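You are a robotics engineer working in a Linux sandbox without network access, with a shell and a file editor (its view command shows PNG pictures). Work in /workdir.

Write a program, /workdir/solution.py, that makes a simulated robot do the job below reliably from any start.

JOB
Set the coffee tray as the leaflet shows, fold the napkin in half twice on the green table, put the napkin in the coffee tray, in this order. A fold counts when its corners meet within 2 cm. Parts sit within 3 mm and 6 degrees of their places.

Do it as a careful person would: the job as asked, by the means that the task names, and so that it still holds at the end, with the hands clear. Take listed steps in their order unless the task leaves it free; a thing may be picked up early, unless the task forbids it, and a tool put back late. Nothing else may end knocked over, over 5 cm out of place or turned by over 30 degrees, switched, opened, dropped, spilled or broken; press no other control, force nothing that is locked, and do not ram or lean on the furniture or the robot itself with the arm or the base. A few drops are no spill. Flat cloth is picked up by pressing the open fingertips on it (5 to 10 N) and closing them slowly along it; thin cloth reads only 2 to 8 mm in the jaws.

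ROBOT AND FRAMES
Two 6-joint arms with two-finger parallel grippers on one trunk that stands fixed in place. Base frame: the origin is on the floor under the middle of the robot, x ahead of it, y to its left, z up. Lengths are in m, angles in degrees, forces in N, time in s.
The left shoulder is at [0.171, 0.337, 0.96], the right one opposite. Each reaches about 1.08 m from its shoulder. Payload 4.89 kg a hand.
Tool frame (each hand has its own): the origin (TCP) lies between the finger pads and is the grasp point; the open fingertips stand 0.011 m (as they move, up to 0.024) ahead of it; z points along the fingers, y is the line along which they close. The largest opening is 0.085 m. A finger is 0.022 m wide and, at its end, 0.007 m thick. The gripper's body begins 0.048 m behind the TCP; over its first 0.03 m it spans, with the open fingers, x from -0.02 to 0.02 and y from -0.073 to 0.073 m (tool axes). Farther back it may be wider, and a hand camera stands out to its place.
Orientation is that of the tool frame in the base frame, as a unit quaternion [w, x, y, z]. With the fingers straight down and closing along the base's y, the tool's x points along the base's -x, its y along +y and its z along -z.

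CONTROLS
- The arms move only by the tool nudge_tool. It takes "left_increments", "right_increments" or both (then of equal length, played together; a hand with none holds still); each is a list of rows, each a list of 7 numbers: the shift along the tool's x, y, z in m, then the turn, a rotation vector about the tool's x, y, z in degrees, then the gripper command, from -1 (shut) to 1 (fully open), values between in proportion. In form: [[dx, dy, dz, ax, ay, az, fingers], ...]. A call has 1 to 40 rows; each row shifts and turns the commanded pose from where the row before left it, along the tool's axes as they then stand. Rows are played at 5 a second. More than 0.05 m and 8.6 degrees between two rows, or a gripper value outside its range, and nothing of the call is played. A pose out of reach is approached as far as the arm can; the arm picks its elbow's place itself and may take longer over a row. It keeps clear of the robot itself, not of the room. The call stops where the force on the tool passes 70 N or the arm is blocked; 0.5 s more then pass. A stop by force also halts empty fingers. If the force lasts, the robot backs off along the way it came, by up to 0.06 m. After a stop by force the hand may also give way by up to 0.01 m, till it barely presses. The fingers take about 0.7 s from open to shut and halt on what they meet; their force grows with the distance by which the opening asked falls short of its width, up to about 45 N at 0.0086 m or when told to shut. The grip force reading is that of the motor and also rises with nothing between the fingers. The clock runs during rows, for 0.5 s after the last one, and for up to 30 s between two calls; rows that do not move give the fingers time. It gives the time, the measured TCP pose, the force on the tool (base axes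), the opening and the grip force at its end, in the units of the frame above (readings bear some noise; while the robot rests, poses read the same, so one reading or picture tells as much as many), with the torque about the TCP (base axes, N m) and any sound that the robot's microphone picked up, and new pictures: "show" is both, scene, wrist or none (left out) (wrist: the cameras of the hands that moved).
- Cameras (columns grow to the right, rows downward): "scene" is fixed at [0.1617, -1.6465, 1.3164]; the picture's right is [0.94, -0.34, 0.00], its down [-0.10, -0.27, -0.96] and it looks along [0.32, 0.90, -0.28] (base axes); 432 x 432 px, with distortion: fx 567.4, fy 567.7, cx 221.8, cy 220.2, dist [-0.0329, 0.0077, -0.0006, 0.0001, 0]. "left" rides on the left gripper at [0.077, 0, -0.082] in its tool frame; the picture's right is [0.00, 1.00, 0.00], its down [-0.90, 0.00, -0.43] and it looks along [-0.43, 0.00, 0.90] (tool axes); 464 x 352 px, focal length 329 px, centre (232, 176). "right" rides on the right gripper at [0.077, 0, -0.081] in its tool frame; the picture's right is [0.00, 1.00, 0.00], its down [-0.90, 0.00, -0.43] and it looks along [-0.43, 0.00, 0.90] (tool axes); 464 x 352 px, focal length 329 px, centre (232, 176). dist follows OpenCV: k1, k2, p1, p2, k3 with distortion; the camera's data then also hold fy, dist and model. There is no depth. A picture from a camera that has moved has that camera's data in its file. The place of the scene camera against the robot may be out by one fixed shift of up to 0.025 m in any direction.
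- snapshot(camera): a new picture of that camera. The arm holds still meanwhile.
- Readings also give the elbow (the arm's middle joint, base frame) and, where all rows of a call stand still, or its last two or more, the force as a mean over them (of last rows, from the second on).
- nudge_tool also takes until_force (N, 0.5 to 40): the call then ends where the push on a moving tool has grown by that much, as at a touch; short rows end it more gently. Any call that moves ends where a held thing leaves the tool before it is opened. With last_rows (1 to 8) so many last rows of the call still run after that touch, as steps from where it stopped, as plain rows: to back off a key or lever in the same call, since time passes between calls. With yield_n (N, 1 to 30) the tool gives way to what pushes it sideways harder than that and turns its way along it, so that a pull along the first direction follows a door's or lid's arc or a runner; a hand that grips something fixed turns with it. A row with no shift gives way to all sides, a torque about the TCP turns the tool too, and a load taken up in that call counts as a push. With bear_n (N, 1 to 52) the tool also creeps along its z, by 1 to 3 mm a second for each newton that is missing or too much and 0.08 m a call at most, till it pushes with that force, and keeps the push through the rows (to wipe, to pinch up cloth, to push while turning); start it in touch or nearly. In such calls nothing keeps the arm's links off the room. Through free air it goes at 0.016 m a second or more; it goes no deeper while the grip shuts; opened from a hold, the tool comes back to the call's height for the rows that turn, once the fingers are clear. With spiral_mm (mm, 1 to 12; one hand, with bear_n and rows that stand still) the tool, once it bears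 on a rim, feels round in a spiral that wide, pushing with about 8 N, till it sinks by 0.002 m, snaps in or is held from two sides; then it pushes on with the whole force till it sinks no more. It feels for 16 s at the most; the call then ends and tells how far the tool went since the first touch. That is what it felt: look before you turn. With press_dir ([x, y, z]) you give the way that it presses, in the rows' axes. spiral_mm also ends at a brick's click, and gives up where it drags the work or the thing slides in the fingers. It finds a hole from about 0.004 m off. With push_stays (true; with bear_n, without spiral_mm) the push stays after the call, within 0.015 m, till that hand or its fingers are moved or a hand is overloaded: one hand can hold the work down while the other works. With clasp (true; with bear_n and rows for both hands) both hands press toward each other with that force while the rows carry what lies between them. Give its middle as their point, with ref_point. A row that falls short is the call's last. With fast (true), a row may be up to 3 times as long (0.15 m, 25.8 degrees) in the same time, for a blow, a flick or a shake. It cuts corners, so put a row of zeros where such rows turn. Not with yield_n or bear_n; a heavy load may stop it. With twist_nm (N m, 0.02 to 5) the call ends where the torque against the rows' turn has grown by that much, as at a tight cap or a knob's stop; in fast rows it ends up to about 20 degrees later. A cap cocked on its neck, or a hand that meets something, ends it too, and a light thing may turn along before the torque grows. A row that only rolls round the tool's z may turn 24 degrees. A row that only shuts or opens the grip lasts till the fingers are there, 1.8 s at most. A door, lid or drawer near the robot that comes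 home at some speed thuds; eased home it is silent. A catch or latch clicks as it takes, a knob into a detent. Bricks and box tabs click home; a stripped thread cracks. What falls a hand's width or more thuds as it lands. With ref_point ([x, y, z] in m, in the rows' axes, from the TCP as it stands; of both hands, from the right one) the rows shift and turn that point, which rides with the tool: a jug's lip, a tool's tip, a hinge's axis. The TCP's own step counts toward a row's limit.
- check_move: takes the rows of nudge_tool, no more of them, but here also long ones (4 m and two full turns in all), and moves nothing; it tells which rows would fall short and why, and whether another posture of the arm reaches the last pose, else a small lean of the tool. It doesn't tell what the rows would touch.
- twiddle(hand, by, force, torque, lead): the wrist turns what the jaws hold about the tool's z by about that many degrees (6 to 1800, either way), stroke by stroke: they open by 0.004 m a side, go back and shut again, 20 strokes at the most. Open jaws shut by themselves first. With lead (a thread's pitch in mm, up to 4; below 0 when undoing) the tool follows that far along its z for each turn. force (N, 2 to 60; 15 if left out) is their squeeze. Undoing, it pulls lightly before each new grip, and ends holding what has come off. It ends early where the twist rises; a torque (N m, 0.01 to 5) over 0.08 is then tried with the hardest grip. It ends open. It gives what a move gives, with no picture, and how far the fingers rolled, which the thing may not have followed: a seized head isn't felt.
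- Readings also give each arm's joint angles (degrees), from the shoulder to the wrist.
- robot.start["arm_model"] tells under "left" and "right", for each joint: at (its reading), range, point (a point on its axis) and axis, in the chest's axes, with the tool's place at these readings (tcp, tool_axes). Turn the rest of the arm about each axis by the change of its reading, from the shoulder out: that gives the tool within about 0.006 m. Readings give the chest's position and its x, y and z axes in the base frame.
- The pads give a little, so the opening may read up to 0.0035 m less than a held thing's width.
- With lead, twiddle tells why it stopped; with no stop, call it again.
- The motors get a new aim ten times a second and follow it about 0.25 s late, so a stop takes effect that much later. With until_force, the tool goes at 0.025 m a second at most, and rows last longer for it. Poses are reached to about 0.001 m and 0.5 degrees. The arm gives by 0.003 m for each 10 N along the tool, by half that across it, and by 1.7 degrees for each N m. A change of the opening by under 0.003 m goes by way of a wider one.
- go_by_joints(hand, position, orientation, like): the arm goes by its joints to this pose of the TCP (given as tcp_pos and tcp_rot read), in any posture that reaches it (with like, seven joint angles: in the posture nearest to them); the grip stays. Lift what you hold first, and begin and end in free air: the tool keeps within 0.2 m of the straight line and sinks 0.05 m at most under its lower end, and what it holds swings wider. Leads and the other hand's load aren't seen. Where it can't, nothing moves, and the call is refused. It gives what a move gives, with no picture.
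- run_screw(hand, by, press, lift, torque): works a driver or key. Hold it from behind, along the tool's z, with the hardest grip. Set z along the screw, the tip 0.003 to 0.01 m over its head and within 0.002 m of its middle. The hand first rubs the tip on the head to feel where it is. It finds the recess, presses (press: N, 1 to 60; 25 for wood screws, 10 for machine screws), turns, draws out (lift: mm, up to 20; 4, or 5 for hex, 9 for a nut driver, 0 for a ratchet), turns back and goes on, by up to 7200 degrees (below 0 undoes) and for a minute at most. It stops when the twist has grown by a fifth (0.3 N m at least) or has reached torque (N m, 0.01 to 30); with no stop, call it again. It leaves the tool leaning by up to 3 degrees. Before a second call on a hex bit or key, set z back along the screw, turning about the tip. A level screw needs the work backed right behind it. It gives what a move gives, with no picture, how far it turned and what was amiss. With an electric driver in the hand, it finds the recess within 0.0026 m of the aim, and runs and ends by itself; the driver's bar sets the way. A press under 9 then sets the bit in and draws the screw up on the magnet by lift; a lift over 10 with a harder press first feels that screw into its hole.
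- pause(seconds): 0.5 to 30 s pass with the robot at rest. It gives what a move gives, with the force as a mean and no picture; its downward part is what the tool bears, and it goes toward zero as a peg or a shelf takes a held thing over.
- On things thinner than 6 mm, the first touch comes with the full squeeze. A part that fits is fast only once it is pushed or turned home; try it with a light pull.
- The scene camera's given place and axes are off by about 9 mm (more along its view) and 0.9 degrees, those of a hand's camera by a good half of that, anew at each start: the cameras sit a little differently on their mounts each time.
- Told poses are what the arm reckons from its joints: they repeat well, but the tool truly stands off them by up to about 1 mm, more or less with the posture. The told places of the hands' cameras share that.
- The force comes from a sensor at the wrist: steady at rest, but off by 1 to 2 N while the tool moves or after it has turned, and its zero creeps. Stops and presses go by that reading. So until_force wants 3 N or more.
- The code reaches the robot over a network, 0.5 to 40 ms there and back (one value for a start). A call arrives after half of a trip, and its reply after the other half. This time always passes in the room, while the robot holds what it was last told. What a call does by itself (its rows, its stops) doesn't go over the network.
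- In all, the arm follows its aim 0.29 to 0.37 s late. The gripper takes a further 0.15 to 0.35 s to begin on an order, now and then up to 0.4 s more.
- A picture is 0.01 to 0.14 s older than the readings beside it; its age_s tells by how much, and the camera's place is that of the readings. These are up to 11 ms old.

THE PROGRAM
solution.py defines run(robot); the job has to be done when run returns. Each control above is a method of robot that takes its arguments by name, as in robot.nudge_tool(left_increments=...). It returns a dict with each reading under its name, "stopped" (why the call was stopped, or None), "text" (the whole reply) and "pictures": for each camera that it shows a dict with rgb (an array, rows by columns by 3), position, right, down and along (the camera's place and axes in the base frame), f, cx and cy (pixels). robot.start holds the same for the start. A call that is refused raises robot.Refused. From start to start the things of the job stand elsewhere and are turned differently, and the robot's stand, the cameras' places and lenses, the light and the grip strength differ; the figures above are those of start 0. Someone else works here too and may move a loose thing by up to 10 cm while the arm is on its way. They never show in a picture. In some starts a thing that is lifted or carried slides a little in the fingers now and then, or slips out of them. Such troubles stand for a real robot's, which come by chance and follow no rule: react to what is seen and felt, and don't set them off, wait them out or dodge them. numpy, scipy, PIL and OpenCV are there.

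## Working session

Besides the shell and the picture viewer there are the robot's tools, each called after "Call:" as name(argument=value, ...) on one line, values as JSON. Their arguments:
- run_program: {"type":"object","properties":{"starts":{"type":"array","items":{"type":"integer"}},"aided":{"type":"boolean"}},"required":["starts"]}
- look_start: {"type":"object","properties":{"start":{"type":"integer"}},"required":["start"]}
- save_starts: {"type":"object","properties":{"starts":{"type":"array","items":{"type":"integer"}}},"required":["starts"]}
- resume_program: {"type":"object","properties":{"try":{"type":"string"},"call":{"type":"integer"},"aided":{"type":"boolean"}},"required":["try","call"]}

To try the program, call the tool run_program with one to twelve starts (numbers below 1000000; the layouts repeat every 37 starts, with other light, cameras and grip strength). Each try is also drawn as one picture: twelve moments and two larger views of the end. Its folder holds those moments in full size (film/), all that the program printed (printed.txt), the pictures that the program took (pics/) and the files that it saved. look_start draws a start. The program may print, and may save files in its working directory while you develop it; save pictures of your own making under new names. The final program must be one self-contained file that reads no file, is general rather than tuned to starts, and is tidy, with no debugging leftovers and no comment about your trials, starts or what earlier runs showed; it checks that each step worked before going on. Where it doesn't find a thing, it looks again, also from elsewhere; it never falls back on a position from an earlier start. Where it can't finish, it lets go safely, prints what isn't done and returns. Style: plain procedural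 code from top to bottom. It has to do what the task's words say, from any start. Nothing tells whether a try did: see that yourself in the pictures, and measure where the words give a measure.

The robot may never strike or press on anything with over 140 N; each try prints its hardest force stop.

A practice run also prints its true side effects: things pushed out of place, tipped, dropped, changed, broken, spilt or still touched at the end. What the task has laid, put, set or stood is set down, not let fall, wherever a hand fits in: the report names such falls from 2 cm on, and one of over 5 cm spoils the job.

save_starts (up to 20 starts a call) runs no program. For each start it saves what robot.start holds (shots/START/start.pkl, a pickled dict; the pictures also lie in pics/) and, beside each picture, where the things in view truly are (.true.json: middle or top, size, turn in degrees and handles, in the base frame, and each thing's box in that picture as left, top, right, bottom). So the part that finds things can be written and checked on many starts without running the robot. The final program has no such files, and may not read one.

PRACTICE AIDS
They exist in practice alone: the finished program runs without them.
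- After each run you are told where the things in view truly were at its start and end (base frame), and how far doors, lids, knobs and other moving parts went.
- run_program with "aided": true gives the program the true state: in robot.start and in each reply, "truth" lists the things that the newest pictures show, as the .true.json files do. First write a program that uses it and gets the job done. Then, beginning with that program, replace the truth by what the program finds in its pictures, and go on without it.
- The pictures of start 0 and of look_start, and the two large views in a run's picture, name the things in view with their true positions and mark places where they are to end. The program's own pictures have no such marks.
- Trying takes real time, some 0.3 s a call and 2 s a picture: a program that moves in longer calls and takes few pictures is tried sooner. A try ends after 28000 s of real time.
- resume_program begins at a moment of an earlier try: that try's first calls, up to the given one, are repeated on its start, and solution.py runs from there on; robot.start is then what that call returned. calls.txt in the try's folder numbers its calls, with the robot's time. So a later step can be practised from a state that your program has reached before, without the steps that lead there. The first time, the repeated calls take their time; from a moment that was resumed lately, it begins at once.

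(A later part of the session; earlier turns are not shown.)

View /workdir/dev/m.png

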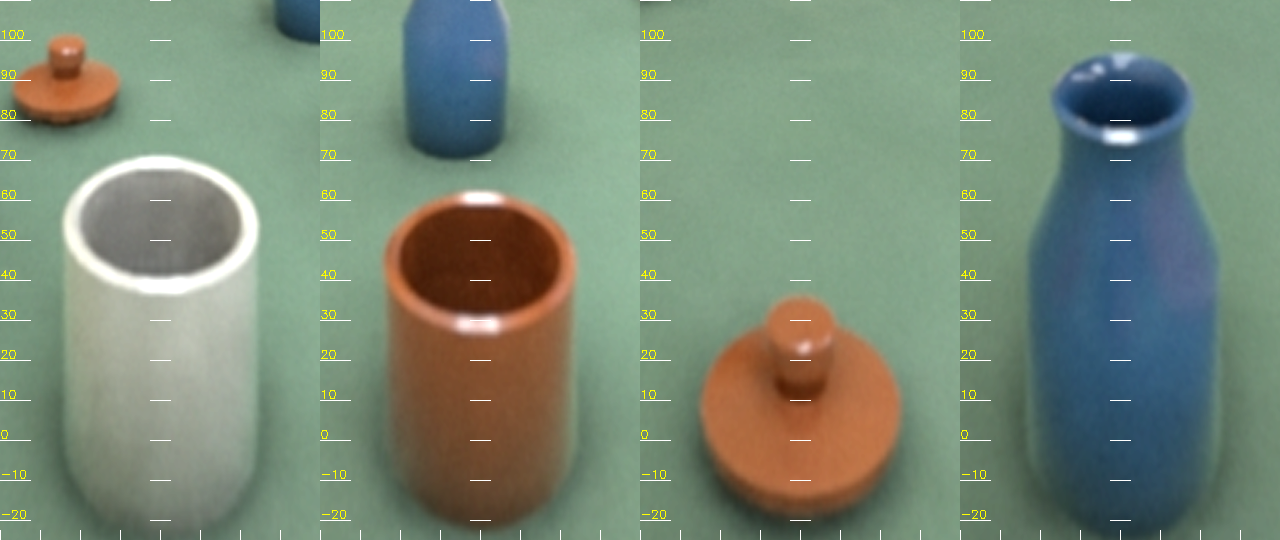

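```bash
cd /workdir; ls dev runs | head -150; cat dev/lib3.py
```

```text
dev:
cal.py
crop.py
ids.txt
lib0.py
lib1.py
lib2.py
lib3.py
m.png
m2.png
meas.py
mont.py
mounts020.pkl
sheet.py
sheet0.png
sheet1.png
sheet2.png
show.sh
t1.py
t2.py
t3.py
u.py

runs:
002_start1
004_start0
005_start6
006_start11
006_start6
007_start12
007_start15
007_start27
007_start6
008_start10
008_start12
008_start14
008_start16
008_start24
008_start26
009_start11
009_start15
009_start27
009_start30
009_start4
009_start6
010_start11
010_start15
010_start5
010_start9
011_start11
011_start17
011_start20
011_start4
011_start5
012_start11
012_start17
012_start20
012_start4
012_start5
012_start9
013_start11
013_start17
013_start20
013_start4
013_start5
013_start9
014_start11
014_start17
014_start4
014_start5
015_start11
015_start17
015_start27
015_start4
015_start5
015_start6
016_start11
016_start20
016_start21
016_start4
016_start5
016_start9
017_start11
017_start15
017_start18
017_start20
017_start21
017_start23
017_start27
017_start28
017_start4
017_start5
017_start6
017_start9
018_start11
018_start15
018_start20
018_start21
018_start4
018_start5
018_start6
018_start9
019_start11
019_start17
019_start20
019_start21
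019_start4
019_start5
019_start6
019_start9
020_start0
020_start1
020_start17
020_start5
import numpy as np, cv2, pickle
from scipy.spatial.transform import Rotation as Rot
np.set_printoptions(precision=4,suppress=True,linewidth=200)
DOWN=np.array([[-1.,0,0],[0,1,0],[0,0,-1]])
S={'grip':{'left':.085,'right':.085}}
A=np.array
EX,EY,EZ=np.eye(3)
LOG=open('log.txt','w')
def log(*a): print(*a,file=LOG,flush=True)
def pose(h):
    r=S['last']; q=r[h+'_tcp_rot']
    return np.array(r[h+'_tcp_pos']), Rot.from_quat([q[1],q[2],q[3],q[0]]).as_matrix()
def Rz(t): return Rot.from_euler('z',t,degrees=True).as_matrix()
def ori(yaw=0,tilt=0): return Rz(yaw)@Rot.from_euler('y',-tilt,degrees=True).as_matrix()@DOWN
def gcmd(w): return float(np.clip(2*w/.085-1,-1,1))
def width(h): return S['last'][h+'_gripper_width']
def play(paths,**kw):
    rows={}
    for h,path in paths.items():
        p,R=pose(h); out=[]
        for p1,R1,w in path:
            out.append([*(R.T@(p1-p)).tolist(),*np.degrees(Rot.from_matrix(R.T@R1).as_rotvec()).tolist(),gcmd(w)])
            p,R=p1,R1
        rows[h]=out; S['grip'][h]=w
    n=len(out)
    for i in range(0,n,40):
        S['last']=r=S['robot'].nudge_tool(**{h+'_increments':v[i:i+40] for h,v in rows.items()},**kw); S['n']+=1
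        if r['stopped']: log('stopped',r['stopped'][:70]); break
    for h in paths:
        e=np.linalg.norm(paths[h][-1][0]-r[h+'_tcp_pos'])
        log('  #%d %.1f'%(S['n'],r['time']),h,np.round(paths[h][-1][0],4),'->',r[h+'_tcp_pos'],r[h+'_ft_force'],r[h+'_gripper_width'],r[h+'_grasp_force'],'SHORT' if e>.015 else '')
        if e>.03 and not r['stopped'] and 'bear_n' not in kw: raise RuntimeError('short')
    return r
def go(goals,step=.04,turn=7.5,n=1,hold=0,**kw):
    full={}
    for h,(p1,R1,w) in goals.items():
        p,R=pose(h); w0=S['grip'][h]
        p1=p if p1 is None else A(p1,float); R1=R if R1 is None else R1; w=w0 if w is None else w
        rv=Rot.from_matrix(R.T@R1).as_rotvec()
        n=max(n,int(np.ceil(max(np.linalg.norm(p1-p)/step,np.degrees(np.linalg.norm(rv))/turn))))
        full[h]=p,R,w0,p1,rv,w
    return play({h:[(p+(p1-p)*t,R@Rot.from_rotvec(rv*t).as_matrix(),w0+(w-w0)*t) for t in [*(np.arange(1,n+1)/n)]+[1]*hold] for h,(p,R,w0,p1,rv,w) in full.items()},**kw)
def snap(c):
    r=S['robot'].snapshot(camera=c); S['n']+=1
    for t in r.get('truth',[]):
        if t['name']=='napkin': log('   napkin',c,t['own_corners'],t['top_z'],t['lies_open']); S['nap']=A(t['own_corners']); S['top']=t['top_z']
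    return r['pictures'][c]
def begin(robot):
    S['robot']=robot; S['last']=robot.start; S['n']=0
    for h in('left','right'): S['grip'][h]=robot.start[h+'_gripper_width']
    for t in robot.start.get('truth',[]):
        if t['name']=='napkin': S['nap']=A(t['own_corners'])
        if t['name']=='coffee tray' and 'centre' in t: S['tray']=A(t['centre'])
def tip(w): return float(np.interp(w,[0,.02,.04,.06,.085],[.024,.024,.0222,.0187,.011]))
IDS={(0.5523, -0.246): 0, (0.6572, -0.385): 1, (0.6265, -0.2343): 2, (0.6815, -0.3575): 3, (0.6448, -0.2356): 4, (0.6336, -0.2666): 5, (0.542, -0.1447): 6, (0.6158, -0.2359): 7, (0.5828, -0.1663): 8, (0.5876, -0.194): 9, (0.6609, -0.2656): 10, (0.6454, -0.1944): 11, (0.6752, -0.2921): 12, (0.645, -0.2354): 13, (0.5842, -0.2042): 14, (0.5387, -0.1545): 15, (0.588, -0.332): 16, (0.5441, -0.133): 17, (0.5315, -0.1784): 18, (0.5646, -0.2626): 19, (0.5353, -0.1655): 20, (0.5381, -0.1537): 21, (0.6937, -0.31): 22, (0.63, -0.2148): 23, (0.5972, -0.2542): 24, (0.6322, -0.3187): 25, (0.6168, -0.294): 26, (0.537, -0.1611): 27, (0.531, -0.1809): 28, (0.5317, -0.1767): 29, (0.5322, -0.1769): 30, (0.5543, -0.0863): 31, (0.6037, -0.2195): 32, (0.652, -0.1646): 33, (0.6828, -0.2748): 34, (0.6146, -0.1618): 35, (0.6028, -0.176): 36}
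def start_id(robot):
    p=A(robot.start['right_tcp_pos'][:2]); return IDS[min(IDS,key=lambda k:np.linalg.norm(A(k)-p))]
def tool(P,R,w):
    s=np.sign(R[2,0]) if abs(R[2,0])>.05 else 0
    return A(P,float)-R[:,2]*tip(w)+s*.011*R[:,0]
def stretch(h,p,R):
    sg=1 if h=='left' else -1
    W=A(p)-.242*R[:,2]-[.06,.42*sg,.96]
    r=np.hypot(W[0],W[1]); a=np.arctan2(W[1],W[0])+sg*np.arcsin(.134/r)
    out=A([np.cos(a),np.sin(a),0]); side=A([-np.sin(a),np.cos(a),0])
    a5=np.cross(R[:,2],side); a5/=np.linalg.norm(a5)
    q=W-.1*a5
    return np.hypot(q@out,q[2])
def lean(d,t): return Rot.from_rotvec(np.cross([0,0,1],d)*np.radians(t)).as_matrix()
def settle(hs,n=1): return go({h:(None,None,None) for h in hs},n=n)
def frame(a,b):
    v=(a-b)*[1,1,0]; v/=np.linalg.norm(v); u=A([v[1],-v[0],0]); return u,v,np.degrees(np.arctan2(u[1],u[0]))

def see():
    for c in ('scene','right','left'):
        S['seen']=False; r=S['robot'].snapshot(camera=c); S['n']+=1
        for t in r.get('truth',[]):
            if t['name']=='napkin': S['nap']=A(t['own_corners']); S['top']=t['top_z']; return S['nap']
    log('RES unseen'); return S['nap']
def report(tag,a,b,order):
    c=see()[order]; D=np.linalg.norm(c[:,None]-c[None],axis=2); c=(c-c.mean(0))*1000
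    log('RES %-7s %3d'%(tag,round(D.max()*1000)),'a',(c@a).round().astype(int).tolist(),'b',(c@b).round().astype(int).tolist(),S['top'])
def pinch(spec,f=6,dw=.005,z0=.745,zup=.80):
    go({h:(tool([*P[:2],zup],R,w),R,w) for h,(P,R,w) in spec.items()},hold=1)
    go({h:(tool([*P[:2],z0],R,w),R,w) for h,(P,R,w) in spec.items()},step=.02,hold=1)
    go({h:(None,None,None) for h in spec},n=5,bear_n=f)
    for k in range(4):
        ws={h:min(v[2],width(h)) for h,v in spec.items()}
        n=max(1,int(max(ws.values())/dw+.3))
        r=play({h:[(*pose(h),ws[h]*max(0,1-(i+1)/n)) for i in range(n+1)] for h in spec},bear_n=f)
        if not r['stopped']: break
    go({h:(pose(h)[0]+EZ*(.0003*f+.0007),None,0) for h in spec},hold=3)
    go({h:(pose(h)[0]+EZ*.012,None,0) for h in spec},step=.003,hold=1)
    log('RES width',[width(h) for h in spec])
def lay(ends,Rs,d,H,tilts,prof):
    # prof: list of (distance before the end, height fraction); tilt grows with the descent
    def at(h,s,f):
        R=lean(d,tilts[h]*(1-f))@Rs[h]; P=A(ends[h],float)-d*s; P[2]=ends[h][2]+(H-ends[h][2])*f
        return tool(P,R,0),R,0
    go({h:at(h,*prof[0]) for h in ends},step=.02,turn=5,hold=4)
    pts=[]
    for (s0,f0),(s1,f1) in zip(prof,prof[1:]):
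        n=int(np.ceil(np.hypot(s1-s0,(f1-f0)*.13)/.012))
        pts+=[(s0+(s1-s0)*t,f0+(f1-f0)*t) for t in np.arange(1,n+1)/n]
    play({h:[at(h,*p) for p in pts+pts[-1:]] for h in ends})
ARC=[(.19,1),(.12,.75),(.02,0),(0,0)]
LINE=[(.17,1),(0,0)]
def release(hs,d):
    go({h:(None,None,.025) for h in hs},n=1)
    go({h:(pose(h)[0]+d*.025+EZ*.05,None,None) for h in hs},step=.02)
    go({h:(pose(h)[0]+EZ*.1,None,None) for h in hs})
def fold1(X,Y,sg,tilt,prof,w=.06,ins=.015,skew=0):
    NL,NR,FR,FL=S['nap']
    u,v,yaw=frame(NL+FL,NR+FR)
    spec={'left':((NL+FL)/2-v*ins+u*skew,ori(yaw+90),w),'right':((NR+FR)/2+v*ins-u*skew,ori(yaw-90),w)}
    pinch(spec)
    go({h:(tool([*spec[h][0][:2],.88],spec[h][1],0),None,0) for h in spec},step=.02,hold=1)
    half=np.linalg.norm(spec['left'][0]-spec['right'][0])/2
    lay({'left':A([X,Y+half,.752]),'right':A([X,Y-half,.752])},{'left':ori(90),'right':ori(-90)},sg*EX,.88,{'left':tilt,'right':tilt},prof)
    release(spec,sg*EX)
    go({'right':([.6,Y-.25,.95],ori(),.085),'left':([.6,Y+.25,.95],ori(),.085)})
    c=see(); log('RES fold1',((c[3]-c[0])*1000).round(),((c[2]-c[1])*1000).round(),S['top'])
def fold2(E,op,sg,tilts,prof,ins=(.025,.13),offs=(0,-.007),w=.06,nt=29):
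    # op: +1 open edge far, -1 open edge near; sg: lay direction along y; the open end is the left hand's
    c=S['nap']; a,b=(c[0]+c[3])/2,(c[1]+c[2])/2; u,v,yaw=frame(a,b); M=(a+b)/2
    near,far=('right','left') if op>0 else ('left','right')
    spec={'left':(M-op*u*ins[0]+v*offs[0],ori(yaw,nt*(op<0)),w),'right':(M-op*u*ins[1]+v*offs[1],ori(yaw,nt*(op>0)),w)}
    go({near:(tool(spec[near][0]+[-.05,0,.15],spec[near][1],w),spec[near][1],w)})
    go({far:(tool(spec[far][0]+[0,0,.15],spec[far][1],w),spec[far][1],w)})
    pinch(spec)
    go({h:(tool([*spec[h][0][:2],.88],spec[h][1],0),None,0) for h in spec},step=.02,hold=2)
    lo,hi=([0,1],[3,2]) if op>0 else ([3,2],[0,1])
    k=0 if sg>0 else 1
    order=[lo[k],hi[k],hi[1-k],lo[1-k]]
    report('hang',-EZ,op*u,order)
    ends={h:A([*(spec[h][0]+v*(E-M[1]))[:2],.753]) for h in spec}
    lay(ends,{h:spec[h][1] for h in spec},sg*v,.88,dict(zip(('left','right'),tilts)),prof)
    go({h:(None,None,.025) for h in spec},n=1)
    go({h:(pose(h)[0]+v*sg*.015+EZ*.05,None,None) for h in spec},step=.02)
    go({h:(pose(h)[0]+EZ*.1,spec[h][1],None) for h in spec})
    go({'left':([.55,M[1]+.35,.97],ori(),.085),'right':([.7,M[1]-.1,.93],ori(),.085)})
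    go({'right':([M[0]-op*.07-.09,E-sg*.075,.88],ori(),.085)})
    report('fold2',-sg*v,op*u,order); snap('right')
    return -sg*v,op*u,order
def slide(h,P0,y0,P1,y1,zt=.745,f=3,w=.08):
    go({h:(tool([*P0[:2],.80],ori(y0),w),ori(y0),w)},hold=1)
    go({h:(tool([*P0[:2],zt+.004],ori(y0),w),None,w)},step=.02,hold=1)
    go({h:(None,None,None)},n=5,bear_n=f)
    go({h:([*P1[:2],pose(h)[0][2]],ori(y1),None)},step=.01,turn=5,hold=2,bear_n=f)
    go({h:(pose(h)[0]+EZ*.06,None,None)},step=.02)
def flat(yaw,t): return ori(yaw,t)@Rz(90)
def run(robot):
    begin(robot)
    try: main(robot)
    except Exception as e:
        import traceback; log('RES ERR',repr(e),traceback.format_exc().splitlines()[-5:])
def poly(h,pts,R,step=.012,hold=0,w=0):
    # fingertip path through pts
    p,Q=pose(h); p=p+Q[:,2]*.024; out=[]
    for q in pts:
        q=A(q,float); n=max(1,int(np.ceil(np.linalg.norm(q-p)/step)))
        out+=[(p+(q-p)*(i+1)/n-R[:,2]*.024,R,w) for i in range(n)]; p=q
    return play({h:out+out[-1:]*hold})
def clamp(h,P,R):
    p=A(P)-R[:,2]*.024
    go({h:(p+[-.06,0,.1],R,.085)}); go({h:(p+[-.06,0,0],R,.085)},step=.025); go({h:(p,R,.085)},step=.015,hold=1)
    go({h:(None,None,0)},n=8,hold=3); log('RES clamp',width(h))
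def unclamp(h,out=.05,wo=.018,flat=0):
    p,R=pose(h); n=R[:,1]*np.sign(R[2,1]); w0=width(h)
    play({h:[(p+n*(w-w0)/2,R,w) for w in (.009,.013,wo,wo)]})
    d=-R[:,2]*[1,1,1-flat]; d/=np.linalg.norm(d)
    go({h:(pose(h)[0]+d*out,None,None)},step=.008)
    go({h:(pose(h)[0]+EZ*.1,None,None)})
def slide(h,P0,y0,P1,y1,zt=.745,f=3,w=.08):
    go({h:(tool([*P0[:2],.79],ori(y0),w),ori(y0),w)},hold=1)
    go({h:(tool([*P0[:2],zt+.004],ori(y0),w),None,w)},step=.02,hold=1)
    go({h:(None,None,None)},n=5,bear_n=f)
    go({h:([*P1[:2],pose(h)[0][2]],ori(y1),None)},step=.01,turn=5,hold=2)
    go({h:(pose(h)[0]+EZ*.06,None,None)},step=.02)
SG={'left':1,'right':-1}
def Ry(t): return Rot.from_euler('y',t,degrees=True).as_matrix()
def Rx(t): return Rot.from_euler('x',t,degrees=True).as_matrix()
def jaw(h,pitch,splay=16): return Ry(pitch)@Rx(-SG[h]*splay)@ori(-90*SG[h])
def both(pts,ys,w=0,step=.012,hold=0,turn=5):
    # pts: (x,z,pitch) of the fingertips; ys: hand -> (y, dx)
    paths={h:[] for h in ys}; a=S.get('xzp',pts[0]); first='xzp' not in S
    for b in pts:
        a,b=A(a,float),A(b,float); n=max(1,int(np.ceil(max(np.linalg.norm((b-a)[:2])/step,abs(b[2]-a[2])/turn))))
        for t in np.arange(1,n+1)/n:
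            x,z,p=a+(b-a)*t
            for h in ys: R=jaw(h,p); paths[h].append((A([x+ys[h][1],ys[h][0],z])-R[:,2]*.024,R,w))
        a=b
    S['xzp']=a
    if first: return go({h:v[-1] for h,v in paths.items()},hold=hold)
    return play({h:v+v[-1:]*hold for h,v in paths.items()})
```

```bash
cd /workdir; cat dev/cal.py; cat dev/u.py; cat dev/t2.py; cat dev/mont.py
```

```text
import sys; sys.path.insert(0,'/workdir/dev')
from u import pic,glob,A,np,cv2
from scipy.spatial.transform import Rotation
from scipy.optimize import least_squares
def mounted(p,m):
    C=np.column_stack([p['right'],p['down'],p['along']])
    return dict(p,eye=p['position']+C@m[:3],axes=C@Rotation.from_rotvec(m[3:6]).as_matrix())
def to_pixels(v,P):
    d=(np.asarray(P,float)-v['eye'])@v['axes']
    return d[...,:2]/np.maximum(d[...,2:],1e-3)*v['f']+[v['cx'],v['cy']]
def to_plane(v,uv,z):
    uv=(np.asarray(uv,float)-[v['cx'],v['cy']])/v['f']
    d=np.concatenate([uv,np.ones_like(uv[...,:1])],-1)@v['axes'].T
    return v['eye']+d*(z-v['eye'][2])/d[...,2:]
def grid(c,half,z,res):
    a=np.arange(-half,half+res/2,res); X,Y=np.meshgrid(c[0]+a,c[1]+a,indexing='ij'); return np.stack([X,Y,X*0+z],-1)
def sample(v,im,P):
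    uv=to_pixels(v,P).astype(np.float32); return cv2.remap(im,uv[...,0],uv[...,1],cv2.INTER_LINEAR)
def calibrate(pics,c,z=.7412,verbose=True):
    m=np.zeros(6); G=grid(c,.15,z,.001)
    red=[np.log((p['rgb'][...,0]+8.)/(p['rgb'][...,1]+8.)).astype(np.float32) for p in pics]
    for it,reach in enumerate((14,6,3)):
        vs=[mounted(p,m) for p in pics]; flat=[sample(v,r,G) for v,r in zip(vs,red)]; M=[]
        for i in range(len(pics)):
            for j in range(i):
                if it==0 and j: continue
                a,b=[],[]
                for r in range(35,270,25):
                    for q in range(35,270,25):
                        t=flat[i][r-20:r+21,q-20:q+21]
                        if t.std()<.08 or (t==0).any(): continue
                        s=cv2.matchTemplate(flat[j][r-20-reach:r+21+reach,q-20-reach:q+21+reach],t,cv2.TM_CCOEFF_NORMED)
                        y,x=np.unravel_index(s.argmax(),s.shape)
                        if s[y,x]<.93 or min(x,y)==0 or max(x,y)==2*reach: continue
                        d=[y-reach+.5*(s[y-1,x]-s[y+1,x])/(s[y-1,x]-2*s[y,x]+s[y+1,x]),x-reach+.5*(s[y,x-1]-s[y,x+1])/(s[y,x-1]-2*s[y,x]+s[y,x+1]),0]
                        a.append(G[r,q]); b.append(G[r,q]+A(d)*.001)
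                if a: M.append((i,j,to_pixels(vs[i],a),to_pixels(vs[j],b)))
        def res(m):
            vs=[mounted(p,m) for p in pics]
            return np.concatenate([(to_plane(vs[i],a,z)-to_plane(vs[j],b,z))[:,:2].ravel()*1000 for i,j,a,b in M]+[m/[.005,.005,.005,.01,.01,.01]*.5])
        o=least_squares(res,m,loss='cauchy',f_scale=1.5 if it==0 else .5,x_scale=.001); m=o.x
        if verbose: print(len(o.fun)//2,np.median(abs(o.fun)).round(2),(m[:3]*1000).round(1),np.degrees(m[3:]).round(2))
    return m
if __name__=='__main__':
    from t2 import truth
    import pickle; out={}
    for s in (0,1,5,17):
        N=A([t for t in truth(s) if t['name']=='napkin'][0]['centre'])
        for h in('right','left'):
            ps=[pic(f) for f in sorted(glob.glob(f'runs/020_start{s}/pics/*{h}.png'))]
            ps=ps[1:]+ps[:1]; ps=[p for p in ps if np.linalg.norm(to_plane(mounted(p,np.zeros(6)),[232,176],.74)[:2]-N[:2])<.33][:8]
            print(s,h,len(ps)); out[s,h]=calibrate(ps,N)
    pickle.dump(out,open('dev/mounts020.pkl','wb'))
import json,cv2,numpy as np,glob
A=np.array
def pic(f):
    j=json.load(open(f.replace('.png','.json'))); j={k:A(v) if isinstance(v,list) else v for k,v in j.items()}
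    j['rgb']=cv2.imread(f)[...,::-1].copy(); return j
def proj(p,P):
    d=np.asarray(P,float)-p['position']; z=d@p['along']
    return np.stack([p['cx']+p['f']*(d@p['right'])/z,p['cy']+p['f']*(d@p['down'])/z],-1)
def plan(p,x0,x1,y0,y1,z,res=.001):
    X,Y=np.meshgrid(np.arange(x1,x0,-res),np.arange(y1,y0,-res),indexing='ij')
    uv=proj(p,np.stack([X,Y,X*0+z],-1)).astype(np.float32)
    return cv2.remap(p['rgb'],uv[...,0],uv[...,1],cv2.INTER_CUBIC)
import pickle,json,glob,numpy as np,cv2
def load(s): return pickle.load(open(f'/workdir/shots/{s}/start.pkl','rb'))
def truth(s): return sum([json.load(open(f))['things'] for f in sorted(glob.glob(f'/workdir/shots/{s}/pics/*.true.json'))],[])
def proj(pic,P):
    d=np.asarray(P,float)-pic['position']; z=d@pic['along']
    return np.stack([pic['cx']+pic['f']*(d@pic['right'])/z,pic['cy']+pic['f']*(d@pic['down'])/z],-1)
if __name__=='__main__':
    out=[]
    for s in range(37):
        st=load(s); pic={k:np.array(v) if isinstance(v,list) else v for k,v in st['pictures']['right'].items()}
        c=np.array([t for t in truth(s) if t['name']=='napkin'][0]['own_corners'])
        p=proj(pic,c)
        if (p.min(0)>0).all() and p[:,0].max()<464 and p[:,1].max()<352:
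            dst=np.float32([[20,340],[340,340],[340,20],[20,20]])
            im=cv2.warpPerspective(pic['rgb'][...,::-1].copy(),cv2.getPerspectiveTransform(np.float32(p),dst),(360,360),flags=cv2.INTER_CUBIC)
            cv2.putText(im,str(s),(0,14),0,.5,(0,255,255)); out.append(im)
    print(len(out))
    if out: cv2.imwrite('/workdir/dev/m.png',np.hstack(out[:4]))
import sys,cv2,numpy as np,glob
# mont.py out cols scale [flip] files...
out,cols,sc=sys.argv[1],int(sys.argv[2]),float(sys.argv[3])
fs=sys.argv[4:]; flip=False
if fs[0]=='flip': flip=True; fs=fs[1:]
ims=[]
for f in fs:
    im=cv2.imread(f)
    if flip: im=im[::-1,::-1].copy()
    im=cv2.resize(im,None,fx=sc,fy=sc,interpolation=cv2.INTER_CUBIC if sc>=1 else cv2.INTER_AREA)
    cv2.putText(im,f.split('/')[-1][:-4],(3,14),0,.5,(0,255,255),1)
    ims.append(im)
H=max(i.shape[0] for i in ims);W=max(i.shape[1] for i in ims)
ims=[cv2.copyMakeBorder(i,0,H-i.shape[0],0,W-i.shape[1],0) for i in ims]
while len(ims)%cols: ims.append(ims[0]*0)
cv2.imwrite(out,np.vstack([np.hstack(ims[i:i+cols]) for i in range(0,len(ims),cols)]))
```

```bash
cd /workdir; n=$(wc -l < dev/lib3.py); echo ---019; diff <(cat dev/lib3.py) runs/019_start4/solution.py; echo ---017; diff <(cat dev/lib3.py) runs/017_start4/solution.py; echo ---020;  diff <(cat dev/lib3.py) solution.py
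```

```text
---019
195a196,243
> def main(robot):
>     s=start_id(robot); tr=S['tray']; F=tr[0]-.175; TL=tr[1]+.143; h='right'
>     mode,turn,lam,bulge,out={4:('I',90,30,.7,45),11:('I',-90,30,.7,45),5:('I',90,15,.7,70),20:('I',-90,40,1,45),21:('I',90,40,.3,30),17:('I',-90,30,.7,70),9:('U',90,-60,.7,0),6:('U',-90,-60,.7,0)}[s]
>     log('RES',s,mode,turn,lam,bulge,out)
>     Y=TL+.18
>     fold1(F+.09,Y,-1,25,LINE)
>     c=S['nap']; a,b=(c[0]+c[3])/2,(c[1]+c[2])/2; u,v,yaw=frame(a,b); C=(a+b)/2-u*.076
>     go({'left':([.55,Y+.35,.97],ori(),.085)})
>     slide(h,C,yaw,[F-.033+.1515,Y],turn,zt=.742)
>     c=see(); top,bot=([0,3],[1,2]) if turn>0 else ([1,2],[0,3]); b=EY*np.sign(turn)
>     Kt,Kb=c[top].mean(0),c[bot].mean(0)
>     log('RES turned',((c[3]-c[0])*1000).round(),((c[2]-c[1])*1000).round(),((Kb-Kt)*1000).round(),'over',round((F-Kt[0])*1000),S['top'])
>     go({h:([F-.05,Y-.2,.9],ori(45),.085)})
>     y=sorted([(Kt-b*.022)[1],(Kt-b*.128)[1]]); ys={'right':(y[0],0),'left':(y[1],0)}
>     over=F-.002-Kt[0]; L=.303-over; r=.1515-over
>     both([(F-.06,.84,-58)],{k:(v[0]+SG[k]*.05,0) for k,v in ys.items()},.085); del S['xzp']
>     both([(F-.06,.743,-58)],ys,.085); both([(F-.002,.743,-58)],ys,.085,hold=1)
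>     go({k:(None,None,0) for k in ys},n=8,hold=3); log('RES clamp',[width(k) for k in ys])
>     rel=lambda: ((see()-[F,Kt[1],.74])*1000).round()[top+bot].tolist()
>     if mode=='I':
>         Xc=F+.025
>         both([(F-.01,.77,-55),(Xc-.045,.74+r*.9,-25),(Xc,.74+r+.012,-5)],ys,hold=2)
>         log('RES apex',rel()); snap('left'); snap('right')
>         Kb=S['nap'][bot].mean(0); Ex=Kb[0]-over; Xc=S['xzp'][0]; rx=Ex-Xc; sg=1
>     else:
>         both([(F+.02,.80,-58),(F+.03,.74+L+.015,-58)],ys,step=.015,hold=4); log('RES hang',rel())
>         both([(F+.09,.74+L-.025,-58),(F+.19,.74+r+.012,-58)],ys,hold=2); log('RES apex',rel())
>         Kb=S['nap'][bot].mean(0); Ex=Kb[0]+over; Xc=S['xzp'][0]; rx=Ex-Xc; sg=-1
>     p0=S['xzp'][2]; dy=Kb[1]-Kt[1]; ts=np.linspace(0,1,7)[1:]
>     for t in ts:
>         an=t*np.pi/2; k=bulge+(1-bulge)/(np.sin(an)+np.cos(an))
>         if t==ts[0]: paths={k_:[] for k_ in ys}
>         for tt in (t-1/12,t):
>             an=tt*np.pi/2; k=bulge+(1-bulge)/(np.sin(an)+np.cos(an))
>             for k_ in ys:
>                 R=jaw(k_,p0+(lam-p0)*tt)
>                 paths[k_].append((A([Xc+rx*k*np.sin(an),ys[k_][0]+dy*tt,.757+(r-.005)*k*np.cos(an)])-R[:,2]*.024,R,0))
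>     play({k:v+v[-1:]*2 for k,v in paths.items()}); order=[bot[1],bot[0],top[0],top[1]]
>     report('placed',sg*EX,b,order)
>     if mode=='I':
>         go({k:(None,None,.018) for k in ys},n=2,hold=2); d=A([np.sin(np.radians(out)),0,np.cos(np.radians(out))])
>     else:
>         go({k:(pose(k)[0]+EZ*.006,None,.018) for k in ys},n=2,hold=2); d=A([-.85,0,.5])
>     go({k:(pose(k)[0]+d*.04,None,None) for k in ys},step=.008)
>     go({k:(pose(k)[0]+EZ*.08+EY*SG[k]*.04,None,None) for k in ys})
>     go({'left':([.55,Y+.35,.97],ori(),.085)})
>     go({h:([F+.0,Y,.9],ori(),.085)})
>     report('fold2',sg*EX,b,order); snap('right')
---017
157,165c157,176
< def poly(h,pts,R,step=.012,hold=0,w=0):
<     # fingertip path through pts
<     p,Q=pose(h); p=p+Q[:,2]*.024; out=[]
<     for q in pts:
<         q=A(q,float); n=max(1,int(np.ceil(np.linalg.norm(q-p)/step)))
<         out+=[(p+(q-p)*(i+1)/n-R[:,2]*.024,R,w) for i in range(n)]; p=q
<     return play({h:out+out[-1:]*hold})
< def clamp(h,P,R):
<     p=A(P)-R[:,2]*.024
---
> def main(robot):
>     s=start_id(robot); tr=S['tray']; F=tr[0]-.175; TL=tr[1]+.143; h='right'
>     plan,tilts,prof,lt,off={4:('A',(20,20),ARC,55,.04),11:('A',(20,20),ARC,55,.06),5:('A',(0,30),ARC,45,.04),20:('A',(0,30),ARC,45,.06),
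>       21:('B',(20,10),ARC,55,.04),9:('B',(20,10),ARC,55,.06),6:('B',(45,0),ARC,45,.04),15:('B',(45,0),ARC,45,.06),
>       27:('B',(0,0),ARC,60,.025),18:('B',(35,20),ARC,60,.05),23:('A',(0,0),ARC,60,.025),28:('B',(35,20),LINE,55,.05)}[s]
>     log('RES',s,plan,tilts,lt,off)
>     Y=TL+.175
>     if plan=='A':
>         fold1(F+.055,Y,-1,25,LINE); a,b,order=fold2(TL+.12,1,-1,tilts,ARC,ins=(.028,.13))
>     else:
>         fold1(F+.185,Y,1,12,ARC); a,b,order=fold2(TL+.22,-1,1,tilts,prof,ins=(.025,.13))
>     K=S['nap'].mean(0); C=K-(a+b)*.074
>     side,other=(a,b) if plan=='A' else (b,a)
>     turn=(180-np.degrees(np.arctan2(side[1],side[0]))+180)%360-180
>     over=.032; Cy=TL+.14
>     slide(h,C,-turn/2,[F-over+.074,Cy],turn/2)
>     Q=Rz(turn); a,b,other=Q@a,Q@b,Q@other
>     report('slid',a,b,order); K=S['nap'].mean(0)
>     R=flat(0,lt); P=A([F-.002,(K-other*off)[1],.744])
>     p=tool(P,R,0)-np.sign(R[2,0])*.011*R[:,0]*(abs(R[2,0])>.05)
167,172c178,193
<     go({h:(None,None,0)},n=8,hold=3); log('RES clamp',width(h))
< def unclamp(h,out=.05,wo=.018,flat=0):
<     p,R=pose(h); n=R[:,1]*np.sign(R[2,1]); w0=width(h)
<     play({h:[(p+n*(w-w0)/2,R,w) for w in (.009,.013,wo,wo)]})
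<     d=-R[:,2]*[1,1,1-flat]; d/=np.linalg.norm(d)
<     go({h:(pose(h)[0]+d*out,None,None)},step=.008)
---
>     snap('right')
>     go({h:(None,None,0)},n=8,hold=3); log('RES clamp',width(h),'over',round((F-K[0])*1000))
>     report('clamped',a,b,order); L=.148-(P[0]-K[0])
>     play({h:[(p+[L*.7*(1-np.cos(t)),0,(L+.02)*np.sin(t)],R,0) for t in np.radians(np.linspace(5,90,16))]})
>     go({h:(pose(h)[0]+EZ*.09,None,0)},step=.025,hold=2)
>     report('hang2',-EZ if plan=='B' else -EZ,other,order)
>     T=tr+[.031,-.031,0]; Q=Rz(90); a,b,other=Q@a,Q@b,Q@other; R=Q@R
>     E=T+other*(.074-off); E[1]=T[1]-.066; E[2]=.755
>     at=lambda s,z:(tool([E[0],E[1]+s,z],R,0),R,0)
>     go({h:at(.14,.985)},step=.025,turn=5,hold=3)
>     go({h:at(.14,.746+L+.008)},step=.02,hold=2)
>     play({h:[at(.14*(1-np.sin(t)),E[2]+(L-.001)*np.cos(t)) for t in np.radians(np.linspace(4,90,20))]})
>     report('laid',a,b,order)
>     n=R[:,1]*np.sign(R[2,1]); p=at(0,E[2])[0]
>     play({h:[(p+n*(w-.004)/2,R,w) for w in (.008,.014,.02,.02)]})
>     go({h:(pose(h)[0]-R[:,2]*.05,None,None)},step=.008)
174,195c195,196
< def slide(h,P0,y0,P1,y1,zt=.745,f=3,w=.08):
<     go({h:(tool([*P0[:2],.79],ori(y0),w),ori(y0),w)},hold=1)
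<     go({h:(tool([*P0[:2],zt+.004],ori(y0),w),None,w)},step=.02,hold=1)
<     go({h:(None,None,None)},n=5,bear_n=f)
<     go({h:([*P1[:2],pose(h)[0][2]],ori(y1),None)},step=.01,turn=5,hold=2)
<     go({h:(pose(h)[0]+EZ*.06,None,None)},step=.02)
< SG={'left':1,'right':-1}
< def Ry(t): return Rot.from_euler('y',t,degrees=True).as_matrix()
< def Rx(t): return Rot.from_euler('x',t,degrees=True).as_matrix()
< def jaw(h,pitch,splay=16): return Ry(pitch)@Rx(-SG[h]*splay)@ori(-90*SG[h])
< def both(pts,ys,w=0,step=.012,hold=0,turn=5):
<     # pts: (x,z,pitch) of the fingertips; ys: hand -> (y, dx)
<     paths={h:[] for h in ys}; a=S.get('xzp',pts[0]); first='xzp' not in S
<     for b in pts:
<         a,b=A(a,float),A(b,float); n=max(1,int(np.ceil(max(np.linalg.norm((b-a)[:2])/step,abs(b[2]-a[2])/turn))))
<         for t in np.arange(1,n+1)/n:
<             x,z,p=a+(b-a)*t
<             for h in ys: R=jaw(h,p); paths[h].append((A([x+ys[h][1],ys[h][0],z])-R[:,2]*.024,R,w))
<         a=b
<     S['xzp']=a
<     if first: return go({h:v[-1] for h,v in paths.items()},hold=hold)
<     return play({h:v+v[-1:]*hold for h,v in paths.items()})
---
>     go({h:([T[0]-.09,T[1],.92],ori(),.085)})
>     report('tray',a,b,order); snap('right')
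---020
195a196,225
> def aim(P,yaw,tilt,dist):
>     R=ori(yaw,tilt); return A(P)-dist*R@A([-.43,0,.9026])-R@A([.077,0,-.082]),R,.085
> def main(robot):
>     s=start_id(robot); tr=S['tray']; N=S['nap'].mean(0)
>     parts={}
>     for t in robot.start['truth']:
>         if t['name'] in('coffee beaker','sugar pot','sugar pot lid','milk carafe'): parts[t['name']]=A(t['centre'])
>     for h,other,park in(('right','left',[.45,.55,1.05]),('left','right',[.5,-.45,1.05])):
>         go({other:(park,ori(),.085)})
>         for yaw,tilt,d in((0,-10,.36),(60,-10,.30),(-60,-10,.30),(0,-22,.22),(90*SG[h],-10,.3)):
>             try: go({h:aim([.74,N[1],.74],yaw,tilt,d)},hold=1); snap(h)
>             except RuntimeError: log('RES short',h,yaw)
>         go({h:(None,ori(),None)})
>         if h=='right':
>             for yaw,tilt,d in((0,-10,.42),(0,-20,.33),(80,-10,.36),(-80,-10,.36)):
>                 try: go({h:aim(tr-[.02,0,0],yaw,tilt,d)},hold=1); snap(h)
>                 except RuntimeError: log('RES short',h,yaw)
>             go({h:([.66,tr[1],.85],ori(),.06)})
>             for k in range(3):
>                 T=A([.66+.05*k,tr[1]+.03*k,.85-.01*k]); e=[]
>                 for i in range(4): go({h:(T,ori(),.06)},hold=i%2*2); p,R=pose(h); e.append([*((p-T)*1000).round(1),*np.degrees(Rot.from_matrix(R@ori().T).as_rotvec()).round(2)])
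>                 log('RES settle',A(e).tolist())
>             go({h:([.6,tr[1],1.0],ori(),.085)})
>     h='left'
>     for y in(.22,.42):
>         go({h:aim([.78,y,.76],0,-5,.45)},hold=1); snap(h)
>     for n,P in parts.items():
>         for yaw,tilt,d in((0,25,.24),(0,-8,.2)):
>             try: go({h:(pose(h)[0]*[1,1,0]+[0,0,.98],None,None)}); q=aim(P,yaw,tilt,d); q[0][2]=max(q[0][2],.87); go({h:q},hold=1); snap(h)
>             except RuntimeError: log('RES short',n,yaw)
```

```bash
cd /workdir; ls runs/020_start0/pics/*.png | wc -l; ls runs/020_start0/pics/*left.png; python dev/mont.py dev/m.png 3 1 $(ls runs/020_start0/pics/*left.png | tail -10 | head -9); cat shots/0/pics/000_scene.true.json | head -c 3000
```

```text
27
runs/020_start0/pics/000_left.png
runs/020_start0/pics/046_left.png
runs/020_start0/pics/048_left.png
runs/020_start0/pics/051_left.png
runs/020_start0/pics/053_left.png
runs/020_start0/pics/056_left.png
runs/020_start0/pics/060_left.png
runs/020_start0/pics/062_left.png
runs/020_start0/pics/066_left.png
runs/020_start0/pics/069_left.png
runs/020_start0/pics/073_left.png
runs/020_start0/pics/076_left.png
runs/020_start0/pics/080_left.png
runs/020_start0/pics/083_left.png
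runs/020_start0/pics/087_left.png
runs/020_start0/pics/090_left.png
{"time_s": 0.0, "things": [{"name": "coffee beaker", "centre": [0.754, 0.403, 0.768], "size": [0.048, 0.048, 0.056], "yaw": 151.0, "tilt": 0, "foot_top_z": [0.74, 0.796], "box": [183, 195, 195, 213]}, {"name": "coffee beaker", "centre": [0.666, 0.142, 0.768], "size": [0.048, 0.048, 0.056], "yaw": -98.0, "tilt": 0, "foot_top_z": [0.74, 0.796], "box": [179, 214, 193, 234]}, {"name": "coffee beaker", "centre": [0.693, 0.317, 0.768], "size": [0.048, 0.048, 0.056], "yaw": -30.0, "tilt": 0, "foot_top_z": [0.74, 0.796], "box": [173, 202, 186, 220]}, {"name": "sugar pot", "centre": [0.793, 0.215, 0.763], "size": [0.048, 0.048, 0.046], "yaw": 142.0, "tilt": 0, "foot_top_z": [0.74, 0.786], "box": [208, 209, 221, 224]}, {"name": "sugar pot lid", "centre": [0.85, 0.357, 0.755], "size": [0.049, 0.049, 0.03], "yaw": -86.0, "tilt": 0, "foot_top_z": [0.74, 0.77], "box": [210, 204, 223, 211]}, {"name": "milk carafe", "centre": [0.934, 0.223, 0.783], "size": [0.048, 0.048, 0.086], "yaw": 125.0, "tilt": 0, "foot_top_z": [0.74, 0.826], "box": [243, 195, 257, 220]}, {"name": "napkin", "centre": [0.831, -0.041, 0.74], "corners": [[0.949, 0.134, 0.741], [0.65, 0.086, 0.741], [0.702, -0.211, 0.741], [1.002, -0.164, 0.741]], "top_z": 0.743, "own_corners": [[0.65, 0.086, 0.741], [0.702, -0.211, 0.741], [1.002, -0.164, 0.741], [0.949, 0.134, 0.741]], "lies_open": 1.0, "box": [187, 224, 317, 264]}, {"name": "green table", "top": [0.935, -0.07, 0.74], "size": [1.38, 0.7], "yaw": -90.0}, {"name": "coffee tray", "top": [0.791, -0.411, 0.746], "size": [0.206, 0.196], "yaw": -90.0}, {"name": "coffee tray", "centre": [0.76, -0.38, 0.749], "size": [0.286, 0.276, 0.018], "yaw": -90.0, "tilt": 0, "foot_top_z": [0.74, 0.758], "box": [209, 255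, 350, 315]}]}
```

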